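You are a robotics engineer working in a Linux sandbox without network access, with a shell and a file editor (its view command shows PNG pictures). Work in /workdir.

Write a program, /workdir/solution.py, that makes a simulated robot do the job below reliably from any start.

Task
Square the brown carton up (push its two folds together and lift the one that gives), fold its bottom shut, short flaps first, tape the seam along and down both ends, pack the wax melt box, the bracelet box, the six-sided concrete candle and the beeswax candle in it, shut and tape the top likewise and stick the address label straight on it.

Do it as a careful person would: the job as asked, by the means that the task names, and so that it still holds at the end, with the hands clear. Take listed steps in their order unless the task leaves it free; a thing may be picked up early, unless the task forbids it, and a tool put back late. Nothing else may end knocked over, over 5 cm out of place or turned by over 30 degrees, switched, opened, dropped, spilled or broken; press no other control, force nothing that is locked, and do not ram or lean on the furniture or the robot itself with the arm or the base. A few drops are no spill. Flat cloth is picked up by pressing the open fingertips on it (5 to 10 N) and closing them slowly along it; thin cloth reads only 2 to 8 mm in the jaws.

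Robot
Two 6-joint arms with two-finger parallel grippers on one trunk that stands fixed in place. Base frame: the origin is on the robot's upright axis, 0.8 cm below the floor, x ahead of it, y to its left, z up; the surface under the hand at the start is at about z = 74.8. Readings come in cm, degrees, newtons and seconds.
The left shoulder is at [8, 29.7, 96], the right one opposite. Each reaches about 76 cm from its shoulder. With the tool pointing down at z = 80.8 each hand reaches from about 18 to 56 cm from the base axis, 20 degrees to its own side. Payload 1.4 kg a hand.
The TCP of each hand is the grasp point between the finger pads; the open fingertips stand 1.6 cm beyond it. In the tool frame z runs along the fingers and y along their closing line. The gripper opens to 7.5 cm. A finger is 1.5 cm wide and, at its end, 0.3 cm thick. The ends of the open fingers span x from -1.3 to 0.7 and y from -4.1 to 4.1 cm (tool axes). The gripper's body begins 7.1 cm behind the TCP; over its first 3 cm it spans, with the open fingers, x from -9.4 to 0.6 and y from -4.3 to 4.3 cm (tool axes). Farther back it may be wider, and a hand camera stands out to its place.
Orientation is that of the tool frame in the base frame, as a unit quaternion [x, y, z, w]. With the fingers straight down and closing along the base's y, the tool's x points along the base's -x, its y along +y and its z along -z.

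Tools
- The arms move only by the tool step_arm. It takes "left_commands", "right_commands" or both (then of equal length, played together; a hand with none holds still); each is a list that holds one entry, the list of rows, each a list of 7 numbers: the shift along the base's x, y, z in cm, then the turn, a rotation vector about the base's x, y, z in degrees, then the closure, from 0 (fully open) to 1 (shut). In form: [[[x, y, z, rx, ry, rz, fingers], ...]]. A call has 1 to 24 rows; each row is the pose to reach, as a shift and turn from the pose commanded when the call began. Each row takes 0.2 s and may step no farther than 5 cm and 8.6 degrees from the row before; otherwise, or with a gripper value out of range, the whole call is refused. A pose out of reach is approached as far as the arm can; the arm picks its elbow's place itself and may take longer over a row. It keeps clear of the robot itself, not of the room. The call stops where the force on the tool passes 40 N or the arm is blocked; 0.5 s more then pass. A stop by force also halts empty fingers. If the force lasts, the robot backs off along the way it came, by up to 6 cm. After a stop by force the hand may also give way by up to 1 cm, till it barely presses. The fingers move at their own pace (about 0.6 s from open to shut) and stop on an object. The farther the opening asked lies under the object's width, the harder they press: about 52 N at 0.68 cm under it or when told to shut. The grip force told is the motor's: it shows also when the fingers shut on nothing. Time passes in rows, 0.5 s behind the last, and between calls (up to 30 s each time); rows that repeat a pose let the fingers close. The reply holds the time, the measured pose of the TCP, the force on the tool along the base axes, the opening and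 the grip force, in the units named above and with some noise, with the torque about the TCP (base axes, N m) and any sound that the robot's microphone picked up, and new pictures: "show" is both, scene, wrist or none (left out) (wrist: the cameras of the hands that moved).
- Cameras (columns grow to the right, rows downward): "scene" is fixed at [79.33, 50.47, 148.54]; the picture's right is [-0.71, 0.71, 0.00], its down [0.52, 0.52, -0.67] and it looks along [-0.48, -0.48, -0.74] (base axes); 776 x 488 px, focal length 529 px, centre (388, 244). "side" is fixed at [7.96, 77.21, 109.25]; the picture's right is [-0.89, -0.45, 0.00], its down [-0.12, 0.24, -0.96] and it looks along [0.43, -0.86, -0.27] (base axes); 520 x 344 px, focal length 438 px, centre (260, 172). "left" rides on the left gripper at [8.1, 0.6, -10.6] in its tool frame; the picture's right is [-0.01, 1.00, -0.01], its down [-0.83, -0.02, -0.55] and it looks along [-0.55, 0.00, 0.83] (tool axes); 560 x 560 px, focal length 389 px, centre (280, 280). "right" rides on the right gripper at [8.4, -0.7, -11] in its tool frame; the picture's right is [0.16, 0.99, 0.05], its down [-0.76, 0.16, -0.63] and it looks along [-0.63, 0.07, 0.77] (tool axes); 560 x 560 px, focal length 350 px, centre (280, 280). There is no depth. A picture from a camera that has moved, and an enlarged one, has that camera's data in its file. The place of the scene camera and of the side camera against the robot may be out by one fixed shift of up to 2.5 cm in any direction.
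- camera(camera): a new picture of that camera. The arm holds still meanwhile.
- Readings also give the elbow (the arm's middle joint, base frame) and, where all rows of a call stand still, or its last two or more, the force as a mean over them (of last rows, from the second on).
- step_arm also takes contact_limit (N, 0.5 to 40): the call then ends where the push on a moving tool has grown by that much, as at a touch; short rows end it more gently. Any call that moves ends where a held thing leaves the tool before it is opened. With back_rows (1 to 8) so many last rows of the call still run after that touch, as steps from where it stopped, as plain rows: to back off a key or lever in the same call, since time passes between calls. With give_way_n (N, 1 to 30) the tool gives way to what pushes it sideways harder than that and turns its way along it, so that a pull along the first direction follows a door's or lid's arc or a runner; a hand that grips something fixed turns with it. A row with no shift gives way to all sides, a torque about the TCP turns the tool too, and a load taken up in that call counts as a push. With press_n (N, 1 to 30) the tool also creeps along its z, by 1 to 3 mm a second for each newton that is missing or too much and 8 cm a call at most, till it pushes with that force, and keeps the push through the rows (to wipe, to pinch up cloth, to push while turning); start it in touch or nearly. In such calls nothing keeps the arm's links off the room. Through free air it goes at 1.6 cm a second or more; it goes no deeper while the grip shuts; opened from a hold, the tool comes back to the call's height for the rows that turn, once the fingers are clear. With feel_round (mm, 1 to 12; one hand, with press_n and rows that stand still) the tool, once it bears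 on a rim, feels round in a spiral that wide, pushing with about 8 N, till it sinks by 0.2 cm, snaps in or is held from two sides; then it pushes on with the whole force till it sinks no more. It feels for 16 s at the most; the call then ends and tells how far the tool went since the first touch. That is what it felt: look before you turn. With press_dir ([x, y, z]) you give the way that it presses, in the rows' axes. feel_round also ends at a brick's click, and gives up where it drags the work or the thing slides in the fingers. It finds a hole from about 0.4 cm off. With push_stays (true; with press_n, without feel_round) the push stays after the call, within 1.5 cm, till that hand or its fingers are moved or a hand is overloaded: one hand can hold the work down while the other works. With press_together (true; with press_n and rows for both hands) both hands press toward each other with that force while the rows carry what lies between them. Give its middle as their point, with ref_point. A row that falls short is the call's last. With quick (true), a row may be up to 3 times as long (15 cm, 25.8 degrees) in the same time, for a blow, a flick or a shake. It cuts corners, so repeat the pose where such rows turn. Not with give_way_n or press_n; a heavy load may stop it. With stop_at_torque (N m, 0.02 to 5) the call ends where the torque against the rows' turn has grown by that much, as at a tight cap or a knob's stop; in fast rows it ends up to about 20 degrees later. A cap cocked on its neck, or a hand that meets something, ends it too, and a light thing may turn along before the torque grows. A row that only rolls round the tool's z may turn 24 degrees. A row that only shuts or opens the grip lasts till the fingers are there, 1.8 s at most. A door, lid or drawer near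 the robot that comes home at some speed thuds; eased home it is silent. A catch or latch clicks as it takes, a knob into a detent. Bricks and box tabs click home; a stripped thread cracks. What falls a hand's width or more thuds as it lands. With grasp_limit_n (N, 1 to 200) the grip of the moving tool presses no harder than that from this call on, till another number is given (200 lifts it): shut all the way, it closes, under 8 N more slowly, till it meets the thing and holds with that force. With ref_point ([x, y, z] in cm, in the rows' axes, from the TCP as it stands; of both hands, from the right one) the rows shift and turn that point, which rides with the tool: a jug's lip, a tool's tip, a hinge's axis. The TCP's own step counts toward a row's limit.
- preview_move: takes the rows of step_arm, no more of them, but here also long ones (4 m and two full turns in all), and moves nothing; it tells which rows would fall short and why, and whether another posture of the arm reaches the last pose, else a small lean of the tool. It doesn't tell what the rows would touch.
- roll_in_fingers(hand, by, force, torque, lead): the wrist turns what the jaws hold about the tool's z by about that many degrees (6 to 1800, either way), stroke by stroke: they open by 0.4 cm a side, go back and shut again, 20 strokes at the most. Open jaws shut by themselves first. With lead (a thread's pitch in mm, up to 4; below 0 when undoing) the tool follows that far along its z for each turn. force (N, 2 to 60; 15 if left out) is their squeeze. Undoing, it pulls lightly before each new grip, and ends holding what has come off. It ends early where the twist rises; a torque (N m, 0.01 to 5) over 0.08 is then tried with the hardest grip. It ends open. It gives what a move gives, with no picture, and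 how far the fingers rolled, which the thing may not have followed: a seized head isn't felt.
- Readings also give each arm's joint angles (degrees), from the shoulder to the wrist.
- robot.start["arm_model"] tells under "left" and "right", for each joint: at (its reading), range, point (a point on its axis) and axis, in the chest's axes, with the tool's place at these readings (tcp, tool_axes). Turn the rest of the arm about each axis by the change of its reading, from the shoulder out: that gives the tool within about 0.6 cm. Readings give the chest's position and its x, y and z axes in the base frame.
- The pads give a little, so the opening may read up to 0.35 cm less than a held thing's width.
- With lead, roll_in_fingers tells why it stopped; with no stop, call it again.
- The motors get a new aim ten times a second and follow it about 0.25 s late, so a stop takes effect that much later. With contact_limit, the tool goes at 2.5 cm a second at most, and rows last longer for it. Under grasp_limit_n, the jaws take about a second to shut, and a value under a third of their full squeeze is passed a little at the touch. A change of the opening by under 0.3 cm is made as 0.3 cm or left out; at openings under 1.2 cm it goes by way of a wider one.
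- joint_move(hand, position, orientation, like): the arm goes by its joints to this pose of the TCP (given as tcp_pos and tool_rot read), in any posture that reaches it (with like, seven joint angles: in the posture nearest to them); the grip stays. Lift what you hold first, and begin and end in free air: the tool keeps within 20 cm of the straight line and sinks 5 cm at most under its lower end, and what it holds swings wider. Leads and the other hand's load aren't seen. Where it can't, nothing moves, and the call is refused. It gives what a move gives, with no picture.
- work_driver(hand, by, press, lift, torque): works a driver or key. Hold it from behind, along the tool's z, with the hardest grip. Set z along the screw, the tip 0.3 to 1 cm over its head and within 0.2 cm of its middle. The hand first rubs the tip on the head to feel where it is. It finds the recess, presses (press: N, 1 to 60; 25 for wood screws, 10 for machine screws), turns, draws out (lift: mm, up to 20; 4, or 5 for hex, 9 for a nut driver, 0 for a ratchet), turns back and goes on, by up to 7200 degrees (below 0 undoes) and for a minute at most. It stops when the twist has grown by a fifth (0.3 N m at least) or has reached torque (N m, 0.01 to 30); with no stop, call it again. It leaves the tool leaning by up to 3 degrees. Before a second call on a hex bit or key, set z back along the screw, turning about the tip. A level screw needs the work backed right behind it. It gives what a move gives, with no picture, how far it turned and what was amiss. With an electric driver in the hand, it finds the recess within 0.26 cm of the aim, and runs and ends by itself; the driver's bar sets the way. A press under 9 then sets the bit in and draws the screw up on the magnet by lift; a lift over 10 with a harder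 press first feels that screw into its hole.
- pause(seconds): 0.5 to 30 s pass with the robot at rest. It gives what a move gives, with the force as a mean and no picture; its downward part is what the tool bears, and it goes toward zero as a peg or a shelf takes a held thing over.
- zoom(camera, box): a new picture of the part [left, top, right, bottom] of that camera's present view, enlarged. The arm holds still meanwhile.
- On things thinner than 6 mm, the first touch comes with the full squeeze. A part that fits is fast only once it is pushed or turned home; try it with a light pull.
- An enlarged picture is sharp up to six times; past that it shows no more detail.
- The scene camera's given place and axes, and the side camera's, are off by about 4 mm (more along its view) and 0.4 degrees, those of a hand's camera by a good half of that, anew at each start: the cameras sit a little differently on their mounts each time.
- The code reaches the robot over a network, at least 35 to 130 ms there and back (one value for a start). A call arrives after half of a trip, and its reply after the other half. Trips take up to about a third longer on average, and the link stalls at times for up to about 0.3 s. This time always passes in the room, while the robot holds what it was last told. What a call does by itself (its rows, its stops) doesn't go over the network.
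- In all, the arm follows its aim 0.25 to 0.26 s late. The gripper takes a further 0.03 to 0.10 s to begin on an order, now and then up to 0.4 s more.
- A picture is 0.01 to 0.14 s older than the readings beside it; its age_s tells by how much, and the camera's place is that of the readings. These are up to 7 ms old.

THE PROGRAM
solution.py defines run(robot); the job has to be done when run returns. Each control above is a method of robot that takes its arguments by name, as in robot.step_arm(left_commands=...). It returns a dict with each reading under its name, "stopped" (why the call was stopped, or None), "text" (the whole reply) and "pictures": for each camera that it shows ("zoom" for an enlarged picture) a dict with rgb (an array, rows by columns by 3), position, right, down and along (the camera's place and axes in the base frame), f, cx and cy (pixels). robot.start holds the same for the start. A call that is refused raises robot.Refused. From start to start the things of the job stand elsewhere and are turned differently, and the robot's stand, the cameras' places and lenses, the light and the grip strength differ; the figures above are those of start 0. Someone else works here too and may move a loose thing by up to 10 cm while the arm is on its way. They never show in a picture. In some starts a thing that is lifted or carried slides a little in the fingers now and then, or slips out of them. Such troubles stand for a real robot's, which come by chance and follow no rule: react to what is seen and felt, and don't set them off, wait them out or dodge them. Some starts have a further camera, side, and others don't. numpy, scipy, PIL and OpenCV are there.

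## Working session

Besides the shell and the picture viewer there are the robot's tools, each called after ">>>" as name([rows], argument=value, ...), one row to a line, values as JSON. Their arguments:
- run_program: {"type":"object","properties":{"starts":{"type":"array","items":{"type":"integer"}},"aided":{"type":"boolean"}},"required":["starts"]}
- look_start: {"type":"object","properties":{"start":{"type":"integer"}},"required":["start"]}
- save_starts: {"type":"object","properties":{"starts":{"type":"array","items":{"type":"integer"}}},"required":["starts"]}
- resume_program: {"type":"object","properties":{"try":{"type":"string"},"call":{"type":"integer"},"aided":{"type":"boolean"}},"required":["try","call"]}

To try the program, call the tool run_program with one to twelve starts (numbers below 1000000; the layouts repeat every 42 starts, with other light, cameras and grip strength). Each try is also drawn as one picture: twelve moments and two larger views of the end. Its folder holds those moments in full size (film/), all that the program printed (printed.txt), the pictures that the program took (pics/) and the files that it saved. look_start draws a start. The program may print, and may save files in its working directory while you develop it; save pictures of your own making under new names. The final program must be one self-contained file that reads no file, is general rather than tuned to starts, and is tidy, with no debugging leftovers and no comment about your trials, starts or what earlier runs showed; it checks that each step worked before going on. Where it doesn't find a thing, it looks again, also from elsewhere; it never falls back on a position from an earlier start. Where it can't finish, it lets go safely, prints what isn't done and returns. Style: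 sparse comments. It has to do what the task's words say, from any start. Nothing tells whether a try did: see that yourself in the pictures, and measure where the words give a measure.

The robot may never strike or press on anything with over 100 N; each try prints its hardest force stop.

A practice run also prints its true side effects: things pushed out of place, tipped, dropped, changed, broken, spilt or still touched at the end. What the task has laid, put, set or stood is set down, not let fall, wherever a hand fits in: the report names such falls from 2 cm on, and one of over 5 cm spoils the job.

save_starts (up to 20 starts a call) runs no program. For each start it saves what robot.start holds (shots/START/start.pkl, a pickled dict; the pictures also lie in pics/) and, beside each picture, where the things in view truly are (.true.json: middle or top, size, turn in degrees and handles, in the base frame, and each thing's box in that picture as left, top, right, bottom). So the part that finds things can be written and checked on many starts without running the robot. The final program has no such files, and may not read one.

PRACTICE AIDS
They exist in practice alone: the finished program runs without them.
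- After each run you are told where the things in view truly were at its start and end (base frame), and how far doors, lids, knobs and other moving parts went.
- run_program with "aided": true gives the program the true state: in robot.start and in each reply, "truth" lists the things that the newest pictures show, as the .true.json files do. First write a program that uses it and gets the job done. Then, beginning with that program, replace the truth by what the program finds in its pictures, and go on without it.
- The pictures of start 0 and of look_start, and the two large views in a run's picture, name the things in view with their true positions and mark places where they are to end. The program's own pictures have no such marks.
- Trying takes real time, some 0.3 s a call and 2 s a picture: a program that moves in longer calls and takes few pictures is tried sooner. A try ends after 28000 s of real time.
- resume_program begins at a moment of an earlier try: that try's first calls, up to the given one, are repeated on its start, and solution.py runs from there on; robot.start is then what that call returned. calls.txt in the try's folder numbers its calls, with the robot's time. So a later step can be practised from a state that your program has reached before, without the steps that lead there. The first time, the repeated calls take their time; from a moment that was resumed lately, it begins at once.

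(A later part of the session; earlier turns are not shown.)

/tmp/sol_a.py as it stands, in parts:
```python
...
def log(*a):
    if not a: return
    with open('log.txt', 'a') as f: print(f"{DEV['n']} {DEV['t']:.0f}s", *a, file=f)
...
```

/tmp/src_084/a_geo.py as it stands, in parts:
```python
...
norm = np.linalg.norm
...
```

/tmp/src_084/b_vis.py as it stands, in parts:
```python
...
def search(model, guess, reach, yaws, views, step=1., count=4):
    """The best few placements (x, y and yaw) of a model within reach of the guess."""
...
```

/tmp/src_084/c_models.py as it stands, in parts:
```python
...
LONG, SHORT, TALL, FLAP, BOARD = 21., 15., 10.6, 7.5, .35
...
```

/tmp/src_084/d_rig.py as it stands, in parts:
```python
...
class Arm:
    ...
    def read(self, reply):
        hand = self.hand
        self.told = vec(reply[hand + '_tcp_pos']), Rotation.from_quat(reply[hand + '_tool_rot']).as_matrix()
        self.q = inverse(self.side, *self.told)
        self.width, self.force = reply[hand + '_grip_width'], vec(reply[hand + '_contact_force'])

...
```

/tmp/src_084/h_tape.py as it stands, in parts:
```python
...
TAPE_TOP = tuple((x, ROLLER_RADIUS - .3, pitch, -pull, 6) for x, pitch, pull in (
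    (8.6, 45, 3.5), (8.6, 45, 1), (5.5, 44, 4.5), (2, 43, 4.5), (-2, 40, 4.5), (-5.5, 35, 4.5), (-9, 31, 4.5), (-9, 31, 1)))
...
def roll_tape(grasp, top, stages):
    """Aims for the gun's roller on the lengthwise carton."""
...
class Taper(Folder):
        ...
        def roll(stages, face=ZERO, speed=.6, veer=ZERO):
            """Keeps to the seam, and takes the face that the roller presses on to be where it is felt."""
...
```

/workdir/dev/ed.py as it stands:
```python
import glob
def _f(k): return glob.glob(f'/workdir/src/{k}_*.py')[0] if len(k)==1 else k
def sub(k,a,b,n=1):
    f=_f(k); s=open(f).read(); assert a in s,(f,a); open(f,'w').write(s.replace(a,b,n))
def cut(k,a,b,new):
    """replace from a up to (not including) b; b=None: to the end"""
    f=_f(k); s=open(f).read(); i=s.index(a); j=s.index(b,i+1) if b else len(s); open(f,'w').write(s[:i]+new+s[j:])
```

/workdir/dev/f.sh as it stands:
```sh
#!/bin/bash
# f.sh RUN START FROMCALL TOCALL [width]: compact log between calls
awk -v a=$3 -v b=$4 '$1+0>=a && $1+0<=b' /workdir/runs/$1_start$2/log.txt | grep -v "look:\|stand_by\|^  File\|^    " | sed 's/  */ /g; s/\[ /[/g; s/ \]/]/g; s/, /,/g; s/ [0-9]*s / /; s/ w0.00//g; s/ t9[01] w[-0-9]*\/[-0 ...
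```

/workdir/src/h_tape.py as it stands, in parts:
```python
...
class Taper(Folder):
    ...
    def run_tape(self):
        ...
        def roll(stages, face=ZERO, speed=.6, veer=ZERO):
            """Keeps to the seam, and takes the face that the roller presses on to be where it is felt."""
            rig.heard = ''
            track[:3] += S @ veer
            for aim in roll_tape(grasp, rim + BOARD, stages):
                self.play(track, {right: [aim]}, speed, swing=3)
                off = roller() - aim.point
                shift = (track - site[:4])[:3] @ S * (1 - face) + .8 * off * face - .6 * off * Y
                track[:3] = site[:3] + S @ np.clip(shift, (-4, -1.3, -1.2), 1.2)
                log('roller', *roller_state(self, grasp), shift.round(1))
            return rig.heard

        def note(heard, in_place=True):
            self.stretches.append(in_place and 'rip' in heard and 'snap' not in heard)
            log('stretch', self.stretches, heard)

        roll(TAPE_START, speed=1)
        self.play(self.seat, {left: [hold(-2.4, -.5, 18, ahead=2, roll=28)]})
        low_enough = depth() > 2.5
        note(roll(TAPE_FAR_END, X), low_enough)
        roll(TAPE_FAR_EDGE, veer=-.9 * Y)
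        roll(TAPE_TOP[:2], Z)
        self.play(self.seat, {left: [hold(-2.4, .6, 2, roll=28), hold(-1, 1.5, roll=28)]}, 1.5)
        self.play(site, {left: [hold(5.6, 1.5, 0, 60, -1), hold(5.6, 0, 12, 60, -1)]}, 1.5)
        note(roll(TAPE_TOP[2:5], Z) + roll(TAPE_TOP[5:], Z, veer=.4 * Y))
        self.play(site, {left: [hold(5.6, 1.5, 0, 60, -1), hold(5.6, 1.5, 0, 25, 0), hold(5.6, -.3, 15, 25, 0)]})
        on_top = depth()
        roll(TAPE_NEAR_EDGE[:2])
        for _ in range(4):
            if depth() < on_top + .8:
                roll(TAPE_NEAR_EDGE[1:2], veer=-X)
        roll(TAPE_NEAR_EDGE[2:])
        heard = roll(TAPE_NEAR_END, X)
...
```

```bash
cd /workdir; cat > dev/lane.py <<'E'
import re,glob,sys,numpy as np
A={0:[],1:[]}
np.set_printoptions(precision=1,suppress=True,linewidth=200)
for d in sorted(sum((glob.glob(f'/workdir/runs/{r}_start*') for r in sys.argv[1:]),[])):
    rows=[];k=0
    for l in open(d+'/log.txt'):
        if '== 9 ' in l: k=1
        if ' roller ' in l:
            n=[float(a) for a in re.findall(r'-?\d+\.?\d*',l.split('roller')[1])]
            if n[0]>13.5 and n[2]>2: rows=[]
            rows.append(n)
            if len(rows)==19 and abs(n[5])<5: A[k].append(np.array(rows))
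for k in A:
    a=np.array(A[k]); print(k,len(a))
    print(' true',a[:,3:,5].mean(0)); print(' sd  ',a[:,3:,5].std(0)); print(' read',a[:,3:,1].mean(0)); print(' sd  ',a[:,3:,1].std(0)); e=a[:,3:,5]-a[:,3:,1]; print(' diff',e.mean(0)); print(' sd  ',e.std(0))
E
python3 dev/lane.py 081 082 083; python3 dev/lane.py 084; dev/f.sh 084 102 268 296 190
```

```text
0 34
 true [-0.1 -0.4 -0.3  0.3  0.3  0.3  0.3  0.  -0.3 -0.2 -0.5 -0.7 -0.9 -0.8 -0.1  0.1]
 sd   [0.5 0.5 0.5 0.5 0.7 0.6 0.6 0.6 0.4 0.4 0.5 0.5 0.6 0.6 0.6 0.5]
 read [ 0.3 -0.4 -0.5  0.4  0.4  0.5  0.3 -0.   0.   0.2 -0.1 -0.3 -0.5 -0.2 -0.2 -0.2]
 sd   [0.1 0.1 0.1 0.3 0.4 0.2 0.3 0.2 0.1 0.1 0.1 0.1 0.1 0.1 0.2 0.2]
 diff [-0.4  0.1  0.2 -0.1 -0.1 -0.1 -0.1  0.1 -0.3 -0.4 -0.4 -0.4 -0.4 -0.5  0.1  0.3]
 sd   [0.5 0.5 0.5 0.5 0.5 0.5 0.5 0.5 0.4 0.4 0.5 0.5 0.5 0.6 0.5 0.6]
1 33
 true [-0.  -0.2 -0.2  0.3  0.5  0.3  0.2  0.1  0.   0.1 -0.1 -0.3 -0.6 -0.5 -0.3 -0.2]
 sd   [0.5 0.5 0.5 0.6 0.6 0.5 0.5 0.5 0.5 0.5 0.5 0.5 0.5 0.5 0.5 0.5]
 read [ 0.3 -0.4 -0.4  0.3  0.6  0.3  0.1 -0.1  0.   0.2 -0.  -0.3 -0.5 -0.3 -0.2 -0.3]
 sd   [0.1 0.1 0.1 0.2 0.3 0.2 0.1 0.1 0.1 0.1 0.1 0.1 0.1 0.1 0.2 0.2]
 diff [-0.3  0.2  0.3  0.  -0.1 -0.1  0.1  0.2  0.  -0.  -0.1 -0.1 -0.1 -0.2 -0.1  0. ]
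 sd   [0.5 0.5 0.5 0.5 0.5 0.5 0.5 0.5 0.5 0.5 0.5 0.5 0.5 0.5 0.5 0.5]
0 13
 true [-0.1 -0.3 -0.3 -0.1  0.2  0.4  0.3  0.1 -0.3 -0.2 -0.5 -0.3 -0.7 -0.7 -0.1  0. ]
 sd   [0.5 0.5 0.6 0.8 0.8 0.6 0.6 0.6 0.5 0.5 0.5 0.5 0.6 0.5 0.5 0.5]
 read [ 0.3 -0.4 -0.5 -0.1  0.2  0.4  0.3 -0.  -0.   0.2 -0.1  0.1 -0.3 -0.2 -0.2 -0.2]
 sd   [0.1 0.1 0.1 0.4 0.3 0.2 0.2 0.2 0.1 0.1 0.1 0.1 0.1 0.1 0.2 0.2]
 diff [-0.4  0.1  0.2 -0.  -0.  -0.   0.   0.1 -0.2 -0.4 -0.4 -0.4 -0.4 -0.6  0.1  0.2]
 sd   [0.5 0.5 0.6 0.6 0.6 0.6 0.6 0.6 0.6 0.5 0.5 0.5 0.6 0.5 0.5 0.5]
1 12
 true [-0.  -0.2 -0.1  0.   0.5  0.2  0.2  0.1  0.   0.1 -0.2  0.1 -0.5 -0.5 -0.4 -0.4]
 sd   [0.4 0.4 0.5 0.6 0.5 0.4 0.4 0.4 0.4 0.3 0.3 0.3 0.3 0.2 0.3 0.3]
 read [ 0.3 -0.4 -0.4 -0.   0.6  0.2  0.1 -0.1  0.   0.2 -0.   0.2 -0.4 -0.2 -0.2 -0.3]
 sd   [0.2 0.1 0.1 0.3 0.2 0.2 0.1 0.1 0.1 0.1 0.1 0.1 0.1 0.1 0.2 0.2]
 diff [-0.3  0.2  0.3  0.1 -0.1  0.   0.1  0.2  0.  -0.1 -0.1 -0.2 -0.2 -0.3 -0.1 -0.1]
 sd   [0.4 0.4 0.5 0.4 0.4 0.4 0.4 0.4 0.3 0.3 0.3 0.3 0.3 0.3 0.3 0.2]
268 pick:1227 R[53.1 -39.4 80.5] F[-1 0 -9] w2.18 m41 C[46.3,3.6,86.6] y-147 B94,94,90,88 T-,-,-,- 
270 take_gun:1886 R[50.2 -0.8 109.4] F[6 1 -1] w2.18 m19 C[46.3,3.6,86.6] y-147 B94,94,90,88 T-,-,-,11 
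272 inhand tape gun 0.52 [0.1 -0.1 -0.3 0. 1.2 -0.6] ERR[-0. 0.3 0.2] -32
273 == 7 tape
274 roll:1906 R[50.5 -1.1 109.3] F[13 1 -1] w2.18 m23 C[46.3,3.6,86.6] y-147 B94,94,90,88 T-,-,-,11 
274 roller [14.5 0.4 3.1] 37 true [14.1 -0.5 2.6] 37 -2 89 f [0 -1 1] [0. -0.3 0.]
275 roll:1906 R[51.8 1.1 106.9] F[10 2 -2] w2.18 m32 C[46.3,3.6,86.6] y-147 B94,94,90,88 T-,-,-,11 
275 roller [14.4 -0. -0.9] 45 true [13.8 -1.4 -1.4] 45 -11 88 f [1 0 -1] [0. -0.3 0.]
276 roll:1906 R[53.8 2.9 105.6] F[-14 -4 -8] w2.18 m22 C[46.3,3.6,86.6] y-147 B94,94,90,88 T-,-,-,11 
276 roller [14.4 -0.2 -3.7] 53 true [13.7 -1.3 -4.] 53 -17 88 f [1 1 -2] [0. -0.1 0.]
277 run_tape:1918 L[50.9 -7.2 91.] F[-5 0 30] m35 C[46.3,3.6,86.6] y-147 B94,94,90,88 T-,-,-,11 
278 roll:1906 R[53.4 2.7 105.5] F[-6 0 -7] w2.18 m20 C[46.3,3.6,86.6] y-147 B94,94,90,88 T-,-,-,11 
278 roller [12.3 0.2 -4.6] 58 true [12.3 -1.1 -4.5] 57 -18 89 f [-6 0 -2] [-0.2 -0.3 0.]
279 roll:1906 R[53.1 2. 106.6] F[-7 1 -9] w2.18 m14 C[46.3,3.6,86.6] y-147 B94,94,90,88 T-,-,-,11 
279 roller [12. -0.5 -3.3] 57 true [12. -1.3 -3.3] 56 -18 88 f [-6 1 -1] [-0.4 0.1 0.]
280 roll:1906 R[52.4 1.2 107.9] F[4 4 -5] w2.18 m5 C[46.3,3.6,86.6] y-147 B94,94,90,88 T-,-,-,11 
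280 roller [11.8 -0.6 -1.7] 55 true [12. -1.4 -1.7] 53 -15 87 f [-6 2 -1] [-0.5 0.4 0.]
280 stretch [False] 
281 roll:1906 R[51.1 -0.1 109.8] F[3 2 -6] w2.18 m3 C[46.3,3.6,86.6] y-147 B94,94,90,88 T-,-,-,11 rip
281 roller [10.9 0.2 0.4] 53 true [10.7 -0.9 0.3] 52 -7 90 f [-5 0 -1] [-0.5 -0.6 0.]
282 roll:1906 R[50.3 -1.3 110.] F[2 3 -4] w2.18 m6 C[46.3,3.6,86.6] y-147 B94,94,90,88 T-,-,-,11 
282 roller [10.4 -0.2 1.] 51 true [10.3 -1. 0.9] 50 -5 89 f [-4 0 -1] [-0.5 -0.5 0.]
283 roll:1906 R[48.2 -2.9 109.7] F[10 2 5] w2.18 m12 gap1.2 C[46.3,3.6,86.6] y-147 B95,94,90,90 T-,-,-,11 rip
283 roller [8.3 0.5 1.] 49 true [8.4 -0.4 0.9] 48 0 91 f [-2 -1 -3] [-0.5 -0.8 0.]
284 roll:1906 R[46.9 -4. 108.9] F[8 1 7] w2.18 m17 gap-0.4 C[46.3,3.6,86.6] y-147 B95,94,90,90 T-,-,-,11 
284 roller [7.2 0.4 0.6] 47 true [7.4 -0.6 0.8] 45 0 91 f [-4 -2 -5] [-0.5 -1. -0.2]
285 roll:1906 R[47.3 -4.3 108.8] F[-8 1 1] w2.18 m20 gap0.0 C[46.3,3.6,86.6] y-147 B95,94,90,90 T-,-,-,11 
285 roller [7.6 -0.2 0.7] 46 true [7.6 -1. 0.8] 45 0 90 f [0 -1 -6] [-0.5 -0.9 -0.2]
286 run_tape:1923 L[50.4 -6. 93.2] F[4 -5 -3] m35 gap0.4 C[46.1,4.0,86.6] y-147 B92,94,90,90 T-,-,-,8 
287 run_tape:1924 L[47.1 0.6 92.] F[-1 0 16] m34 gap2.6 C[46.1,4.0,86.6] y-147 B92,94,90,90 T-,-,4,- 
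288 roll:1906 R[44.3 -6.1 108.5] F[6 2 6] w2.18 m20 gap2.4 C[46.1,4.0,86.6] y-147 B92,94,90,90 T-,-,4,- rip
288 roller [4.5 0.1 0.6] 45 true [4.8 -1.4 0.9] 43 0 91 f [-4 -2 -6] [-0.5 -0.9 -0.2]
289 roll:1906 R[41.1 -8.1 108.5] F[0 2 2] w2.18 m21 gap0.8 C[46.1,4.0,86.6] y-147 B92,94,90,90 T-,-,4,- rip
289 roller [0.9 0.2 0.7] 44 true [1.2 -1.2 0.9] 42 1 91 f [-4 -2 -6] [-0.5 -1. -0.2]
290 roll:1906 R[37.1 -10.8 107.8] F[5 0 6] w2.18 m22 gap1.1 C[46.1,4.0,86.6] y-147 B92,94,90,90 T-,-,4,- rip
290 roller [-3. -0.1 0.7] 41 true [-2.8 -1.5 0.8] 39 0 91 f [-5 -2 -6] [-0.5 -1. -0.2]
291 roll:1906 R[33.1 -12.9 106.6] F[4 0 5] w2.18 m23 gap2.5 C[46.1,4.0,86.6] y-147 B92,94,90,90 T-,-,4,- rip
291 roller [-6.3 0.2 0.7] 36 true [-6.1 -1.3 0.8] 34 -1 90 f [-5 -2 -5] [-0.5 -0.7 -0.1]
292 roll:1906 R[29.6 -15.6 105.6] F[5 1 3] w2.18 m16 C[46.1,4.0,86.6] y-147 B92,94,90,90 T-,-,4,- 
292 roller [-9.7 -0.4 0.8] 31 true [-9.4 -2. 0.8] 29 -2 90 f [-3 0 -7] [-0.5 -0.4 -0.1]
293 roll:1906 R[29.4 -15.4 105.6] F[3 -3 2] w2.18 m19 C[46.1,4.0,86.6] y-147 B92,94,90,90 T-,-,4,- 
293 roller [-9.6 -0.2 0.8] 31 true [-9.4 -1.9 0.9] 29 -2 89 f [2 1 -8] [-0.5 -0.3 -0.1]
293 stretch [False,True] ripripriprip
294 run_tape:1926 L[47.2 1.4 91.2] F[-3 1 24] m27 C[46.3,3.6,86.6] y-147 B92,94,90,90 T-,-,1,- 
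295 roll:1906 R[28.3 -16.1 105.4] F[2 0 2] w2.18 m14 C[46.4,3.5,86.6] y-147 B92,94,90,90 T-,-,0,- rip
295 roller [-10.7 -0.2 0.9] 30 true [-10.6 -1.2 0.8] 28 -2 89 f [-3 -1 -4] [-0.5 -0.2 -0.1]
296 roll:1906 R[26.4 -17. 104.7] F[1 1 -2] w2.18 m9 C[46.4,3.5,86.6] y-147 B92,94,90,90 T-,-,-0,- 
296 roller [-13.4 -0. -0.5] 33 true [-13.5 -0.8 -1.] 32 -2 89 f [-2 -1 1] [-0.5 -0.2 -0.1]
```

```bash
cd /workdir; python3 - <<'E'
exec(open('/workdir/dev/ed.py').read())
sub('h','''            track[:3] += S @ veer
            for aim in roll_tape(grasp, rim + BOARD, stages):
''','''            for aim in roll_tape(grasp, rim + BOARD, stages):
                track[:3] += S @ veer
''')
sub('h',"veer=-.9 * Y","veer=-.5 * Y")
sub('h',"roll(TAPE_TOP[2:5], Z) +","roll(TAPE_TOP[2:5], Z, veer=.15 * Y) +")
E
dev/f.sh 084 27 288 312 200; dev/f.sh 083 27 317 324 200
```

```text
288 watch 0.47 [50.4 -1.5 74.1 36.9 89. 90. 90. 90. 90. 0.] ERR[-0.1 0.3 0.] 1 C[46.0,4.4,86.9] y-144 B95,93,91,90 T-,0,1,-
288 strip 0.7792103142626914 [-0.04 -0.06 0.] -0.04168709020459005
289 == 8 turn_over
289 side 0.43682326589718623 0.0 12.0 [-0.04 0.2 -0.98] 6.0
289 side 0.3545956363539429 -32.0 20.0 [-0.12 -0.59 -0.8] 7.0
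290 carry_by_walls:2013 L[43.8 7.5 86.7] F[1 0 5] m6 C[46.0,4.4,86.9] y-144 B95,93,91,90 T1,0,1,- 
291 carry_by_walls:2013 R[57.4 -10.7 87.] F[-13 1 0] m13 C[46.0,4.4,86.9] y-144 B95,93,91,90 T-,0,1,1 
292 carry_by_walls:2021 L[45.6 4.7 87.4] F[-5 12 0] m8 R[55.6 -8.2 86.3] F[15 -11 -1] m15 C[46.0,4.8,86.9] y-149 B95,93,90,90 T-,-,0,1 
292 slack -0.65
293 carry_by_walls:2021 L[42.7 7.8 87.2] F[-4 1 4] m10 R[42.9 -7.7 87.2] F[5 -4 -4] m7 C[43.2,7.6,86.9] y-178 B94,93,90,90 T-,-,1,1 
293 slack 0.23
293 !!TROUBLE the carton has slipped from the fingertips
294 withdraw:2335 R[40.1 -13.7 99.] F[1 2 -4] m7 C[43.1,7.5,86.9] y-178 B94,93,90,90 T-,0,1,- 
299 tube 0.22 [44.45 -1.14 74.14 13.1 0.] ERR[-0.4 -1.2 0.] 11 C[43.1,7.5,86.9] y-178 B94,93,90,90 T-,-,1,1
299 tube 0.22 [44.45 -1.14 74.14 13.1 0.] ERR[-0.4 -1.2 0.] 11 C[43.1,7.5,86.9] y-178 B94,93,90,90 T-,-,1,1
299 tube 0.47 [43.41 -0.22 74.14 2.2 0.] ERR[0. -0.1 0.] 0 C[43.1,7.5,86.9] y-178 B94,93,90,90 T-,-,1,1
299 side 0.056493224348020524 4.0 12.0 [0.04 0.21 -0.98] 9.0
299 side 0.013713832789669091 0.0 12.0 [-0.04 -0.2 -0.98] 9.0
300 carry_by_walls:2013 L[39.4 11.1 83.2] F[-4 -1 3] m9 C[43.1,7.5,86.9] y-178 B94,93,90,90 T-,0,1,- 
301 carry_by_walls:2013 R[40.3 -11.8 83.1] F[1 -1 3] m9 C[43.1,7.5,86.9] y-178 B94,93,90,90 T-,0,1,1 
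302 carry_by_walls:2021 L[39.6 7.3 83.6] F[-3 6 2] m11 R[40.1 -8.1 83.1] F[3 -8 -3] m10 C[43.5,7.2,87.0] y-179 B94,93,90,90 T-,0,1,1 
302 slack 0.21
304 carry_by_walls:2021 L[39.2 7.5 94.] F[3 9 -4] m14 R[40. -7.9 94.2] F[-3 -9 3] m9 C[41.9,7.4,90.3] y-8 B93,92,90,90 T-,0,1,1 
304 slack 0.31
306 carry_by_walls:2021 L[43.8 7.6 89.6] F[-6 10 4] m9 R[44.5 -7.7 89.8] F[-6 -7 4] m10 C[43.8,7.5,85.0] y-5 B93,92,90,90 T-,0,1,1 
306 slack 0.39
307 carry_by_walls:2021 L[46.7 7.8 83.4] F[-5 10 3] m12 R[47.8 -7.4 83.4] F[-6 -9 3] m9 C[43.8,7.8,79.9] y-5 t87 w-/91 B92,92,90,90 T-,0,1,1 
307 slack 0.48
308 carry_by_walls:2021 L[46.7 11.7 82.8] F[0 -2 -4] m9 R[48.4 -11. 83.4] F[-7 3 3] m9 C[43.8,8.0,79.5] y-4 B92,92,90,90 T-,-0,1,1 
308 slack -6.98
317 == 8 turn_over
317 side 0.3305621038708819 -4.0 12.0 [0.03 0.22 -0.98] 7.0
317 side 0.3383118523381238 -28.0 16.0 [-0.12 -0.52 -0.85] 7.0
319 carry_by_walls:1993 L[42.4 8.5 86.7] F[0 -1 5] m7 C[44.8,5.2,86.9] y-145 B96,96,91,91 T1,0,2,- 
320 carry_by_walls:1993 R[56. -10.1 87.2] F[4 -1 0] m7 C[44.8,5.2,86.9] y-145 B96,96,91,91 T-,0,2,1 
321 carry_by_walls:2001 L[44.7 5.6 87.4] F[-8 14 0] m11 R[54.1 -7.8 86.7] F[-6 -9 1] m11 C[45.1,5.9,86.9] y-146 B96,96,91,91 T-,-,0,2 
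321 slack -0.67
322 carry_by_walls:2001 L[42.4 8. 87.1] F[-5 0 4] m8 R[42.5 -7.6 87.] F[4 -1 -4] m7 C[43.2,7.8,86.9] y-178 t87 w90/90 B96,96,91,91 T-,-,0,1 
322 slack 0.17
322 !!TROUBLE the carton has slipped from the fingertips
323 withdraw:2315 R[39.8 -13.6 98.9] F[0 2 -4] m7 C[43.3,7.7,86.9] y-178 B96,96,91,91 T-,0,0,- 
```

```bash
cd /workdir; dev/f.sh 083 92 496 512 200; echo; dev/f.sh 083 66 410 432 200
```

```text
497 inhand tape gun 0.58 [0.2 -0.2 0.2 0.2 -0.6 -1.] ERR[-0.1 0.1 0.2] -31
498 == 14 tape
499 roll:1894 R[47.7 0.5 103.2] F[5 0 -3] w2.18 m23 C[43.2,4.9,80.3] y33 B90,-,-,90 T90,90,90,90 
499 roller [14.8 -0.6 3.] 37 true [15.1 -0.7 3.] 36 -1 88 f [0 1 0] [0. 0.4 0.]
500 roll:1894 R[48.2 3.5 101.4] F[3 0 -2] w2.18 m32 C[43.2,4.9,80.3] y33 B90,-,-,90 T90,90,90,90 
500 roller [14.6 0.5 -0.6] 44 true [14.7 0.3 -0.6] 44 -7 89 f [3 1 -2] [-0. 0. 0.]
501 roll:1894 R[50.4 5.2 99.6] F[-12 -4 -5] w2.18 m25 C[43.2,4.9,80.3] y33 B90,-,-,90 T90,90,90,90 
501 roller [14.4 0.2 -4.] 53 true [14.8 -0.2 -3.9] 52 -13 90 f [0 0 -2] [-0. -0.1 0.]
502 run_tape:1903 !!STOP stopped in row 4 (left hand): the force on the tool passed its limit at 40 N 
502 !!TROUBLE stopped in row 4 (left hand): the force on the tool passed its limit at 40 N 
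503 withdraw:2315 R[53.5 7.9 103.] F[-12 -5 -8] w2.18 m11 C[43.2,4.9,80.3] y34 B90,-,-,90 T90,90,86,86 
504 withdraw:2315 L[42.3 -2.1 91.4] F[5 -3 -5] m10 C[42.0,5.6,80.3] y31 B90,-,90,- T88,88,52,52 
507 put:1257 R[34.8 -37.5 80.5] F[-1 0 0] w2.18 m14 C[42.0,5.6,80.3] y31 B90,-,90,- T88,88,52,52 
509 inhand tape gun 0.61 [0.1 0.1 0.1 -0. 0.1 0.9] ERR[-0. -0.2 0.1] -17
510 put:1259 R[34.7 -37.8 75.9] F[-1 0 1] w2.18 m14 C[42.0,5.6,80.3] y31 B90,-,90,- T88,88,52,52 
511 release:1196 R[35.3 -38.3 76.2] F[-4 0 2] w4.99 m14 C[42.0,5.6,80.3] y31 B90,-,90,- T88,88,52,52 
512 put:1261 R[34.8 -37.8 81.] F[0 -1 -4] w4.99 m17 C[42.0,5.6,80.3] y31 B90,-,90,- T88,88,52,52 

411 pack_one:2151 L[46.9 14.1 88.5] F[0 0 2] w5.48 m8 C[37.7,12.3,79.6] y64 B-,91,90,90 T-,-62,0,-0 
412 watch 0.57 [44.4 9. 74.3 64.5 90.5 0.7 -62.4 0.9 -59.3 90.] ERR[-0.3 -0.1 0.4] 0 C[37.7,12.3,79.6] y64 B-,91,90,90 T-,-62,0,-0
413 inhand bracelet box 0.71 [-0.2 -0.1 0.1 0.2 -9.2 0.2] ERR[-0.2 -0.2 0.2] 25 k1.00
414 refine 0.44156406748746013 [0.29 0.04 0. -0.3 -0.38 -0.21 0. 4.86 -6.21 0.] ERR[0.1 0.1 0.4] 0
415 lower_into_slot:2167 L[46.8 13.9 87.] F[6 -5 -1] w5.48 m27 C[37.7,12.3,79.6] y64 B-,91,90,90 T-,-62,0,-0 
416 settle:1177 L[47.1 13.8 87.4] F[-2 2 -3] w5.48 m26 C[37.7,12.3,79.6] y64 B-,91,90,90 T-,-62,0,-0 
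417 lower_into_slot:2169 L[48.8 12.5 80.3] F[1 0 9] w5.48 m40 C[38.0,12.1,80.5] y64 t93 w-/91 B91,90,90,90 T-,-62,0,-1 
417 lag [-0.51 -2.14 0.92]
418 lower_into_slot:2172 L[47.3 13.8 87.4] F[-1 0 -3] w5.48 m26 C[37.7,12.1,79.6] y65 B-,90,90,90 T-,-62,0,-1 
418 !!TROUBLE the bracelet box does not get down to its place
419 withdraw:2315 L[47.4 13.7 96.2] F[1 -1 -3] w5.48 m8 C[37.7,12.1,79.6] y65 B-,90,-,90 T-61,-62,0,-1 
421 put:1257 L[58.2 28.6 80.8] F[-12 -3 1] w5.48 m8 C[37.7,12.1,79.6] y65 B91,90,90,90 T-,-62,0,-1 
422 inhand bracelet box 0.76 [-0.3 -0. 0. -0.3 -1.2 0.2] ERR[0.8 0. 0.3] 17 k1.00
423 put:1259 L[58.2 28.8 76.] F[-1 0 2] w5.48 m8 C[37.7,12.1,79.6] y65 B91,90,90,90 T-,-62,0,-1 
424 release:1196 L[58.3 28.8 76.] F[-13 -4 2] w7.29 m8 C[37.7,12.1,79.6] y65 B91,90,90,90 T-,-62,0,-1 
425 put:1261 L[58.1 28.8 80.8] F[5 1 -4] w7.29 m1 C[37.7,12.1,79.6] y65 B91,90,90,90 T-,-62,0,-1 
430 watch 0.62 [44.7 8.8 74.3 64.8 90.5 0.9 -62.5 -0.2 -62.6 90.] ERR[0.1 -0.1 0.4] -0 C[37.7,12.1,79.6] y65 B91,90,-,- T-61,-62,0,-1
```

```bash
cd /workdir; cat > /tmp/lf.py <<'E'
import re,glob,collections,numpy as np
F=collections.defaultdict(list)
for d in sorted(glob.glob('/workdir/runs/08[1-4]_start*')):
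    step=0;cnt=collections.Counter()
    for l in open(d+'/log.txt'):
        m=re.search(r'== (\d+) ',l)
        if m: step=int(m[1]); cnt.clear()
        m=re.match(r'\d+ \d+s +(\w+):(\d+) ',l)
        if m:
            cnt[m[1]]+=1
            for a,f in re.findall(r'([LR])\[[^\]]*\] F\[([^\]]*)\]',l):
                F[(step,m[1],cnt[m[1]],a)].append(np.linalg.norm([float(x) for x in f.split()]))
for k,v in sorted(F.items(),key=lambda kv:-np.percentile(kv[1],90)):
    if len(v)>8 and np.percentile(v,90)>24: print(k,len(v),np.percentile(v,[10,50,90,100]).round())
E
python3 /tmp/lf.py; grep -h "force on the tool passed" runs/07[4-9]_start*/log.txt runs/08*_start*/log.txt | grep STOP | cut -c1-90
```

```text
(14, 'run_tape', 1, 'L') 42 [26. 29. 32. 38.]
(7, 'run_tape', 1, 'L') 44 [27. 29. 31. 32.]
(14, 'run_tape', 4, 'L') 42 [25. 27. 28. 29.]
(5, 'plough_right_flap', 7, 'R') 44 [21. 24. 26. 27.]
(7, 'run_tape', 4, 'L') 44 [24. 25. 26. 28.]
(12, 'lower_right_flap', 2, 'R') 42 [20. 23. 25. 26.]
(2, 'break_open', 15, 'L') 20 [17. 22. 25. 27.]
281 565s   swing_over:1849 !!STOP stopped in row 10 (right hand): the force on the tool pa
360 691s   coax:1277 !!STOP stopped in row 6 (left hand): the force on the tool passed its
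64 118s   put:1192 !!STOP stopped in row 24 (right hand): the force on the tool passed its
397 840s   experiment:2352 !!STOP stopped in row 8 (right hand): the force on the tool pas
320 696s   pick:1205 !!STOP stopped in row 4 (left hand): the force on the tool passed its
340 733s   pick:1205 !!STOP stopped in row 4 (left hand): the force on the tool passed its
360 766s   pick:1205 !!STOP stopped in row 3 (left hand): the force on the tool passed its
375 792s   pick:1205 !!STOP stopped in row 2 (left hand): the force on the tool passed its
395 822s   pick:1205 !!STOP stopped in row 3 (left hand): the force on the tool passed its
502 1030s   run_tape:1903 !!STOP stopped in row 4 (left hand): the force on the tool passe
```

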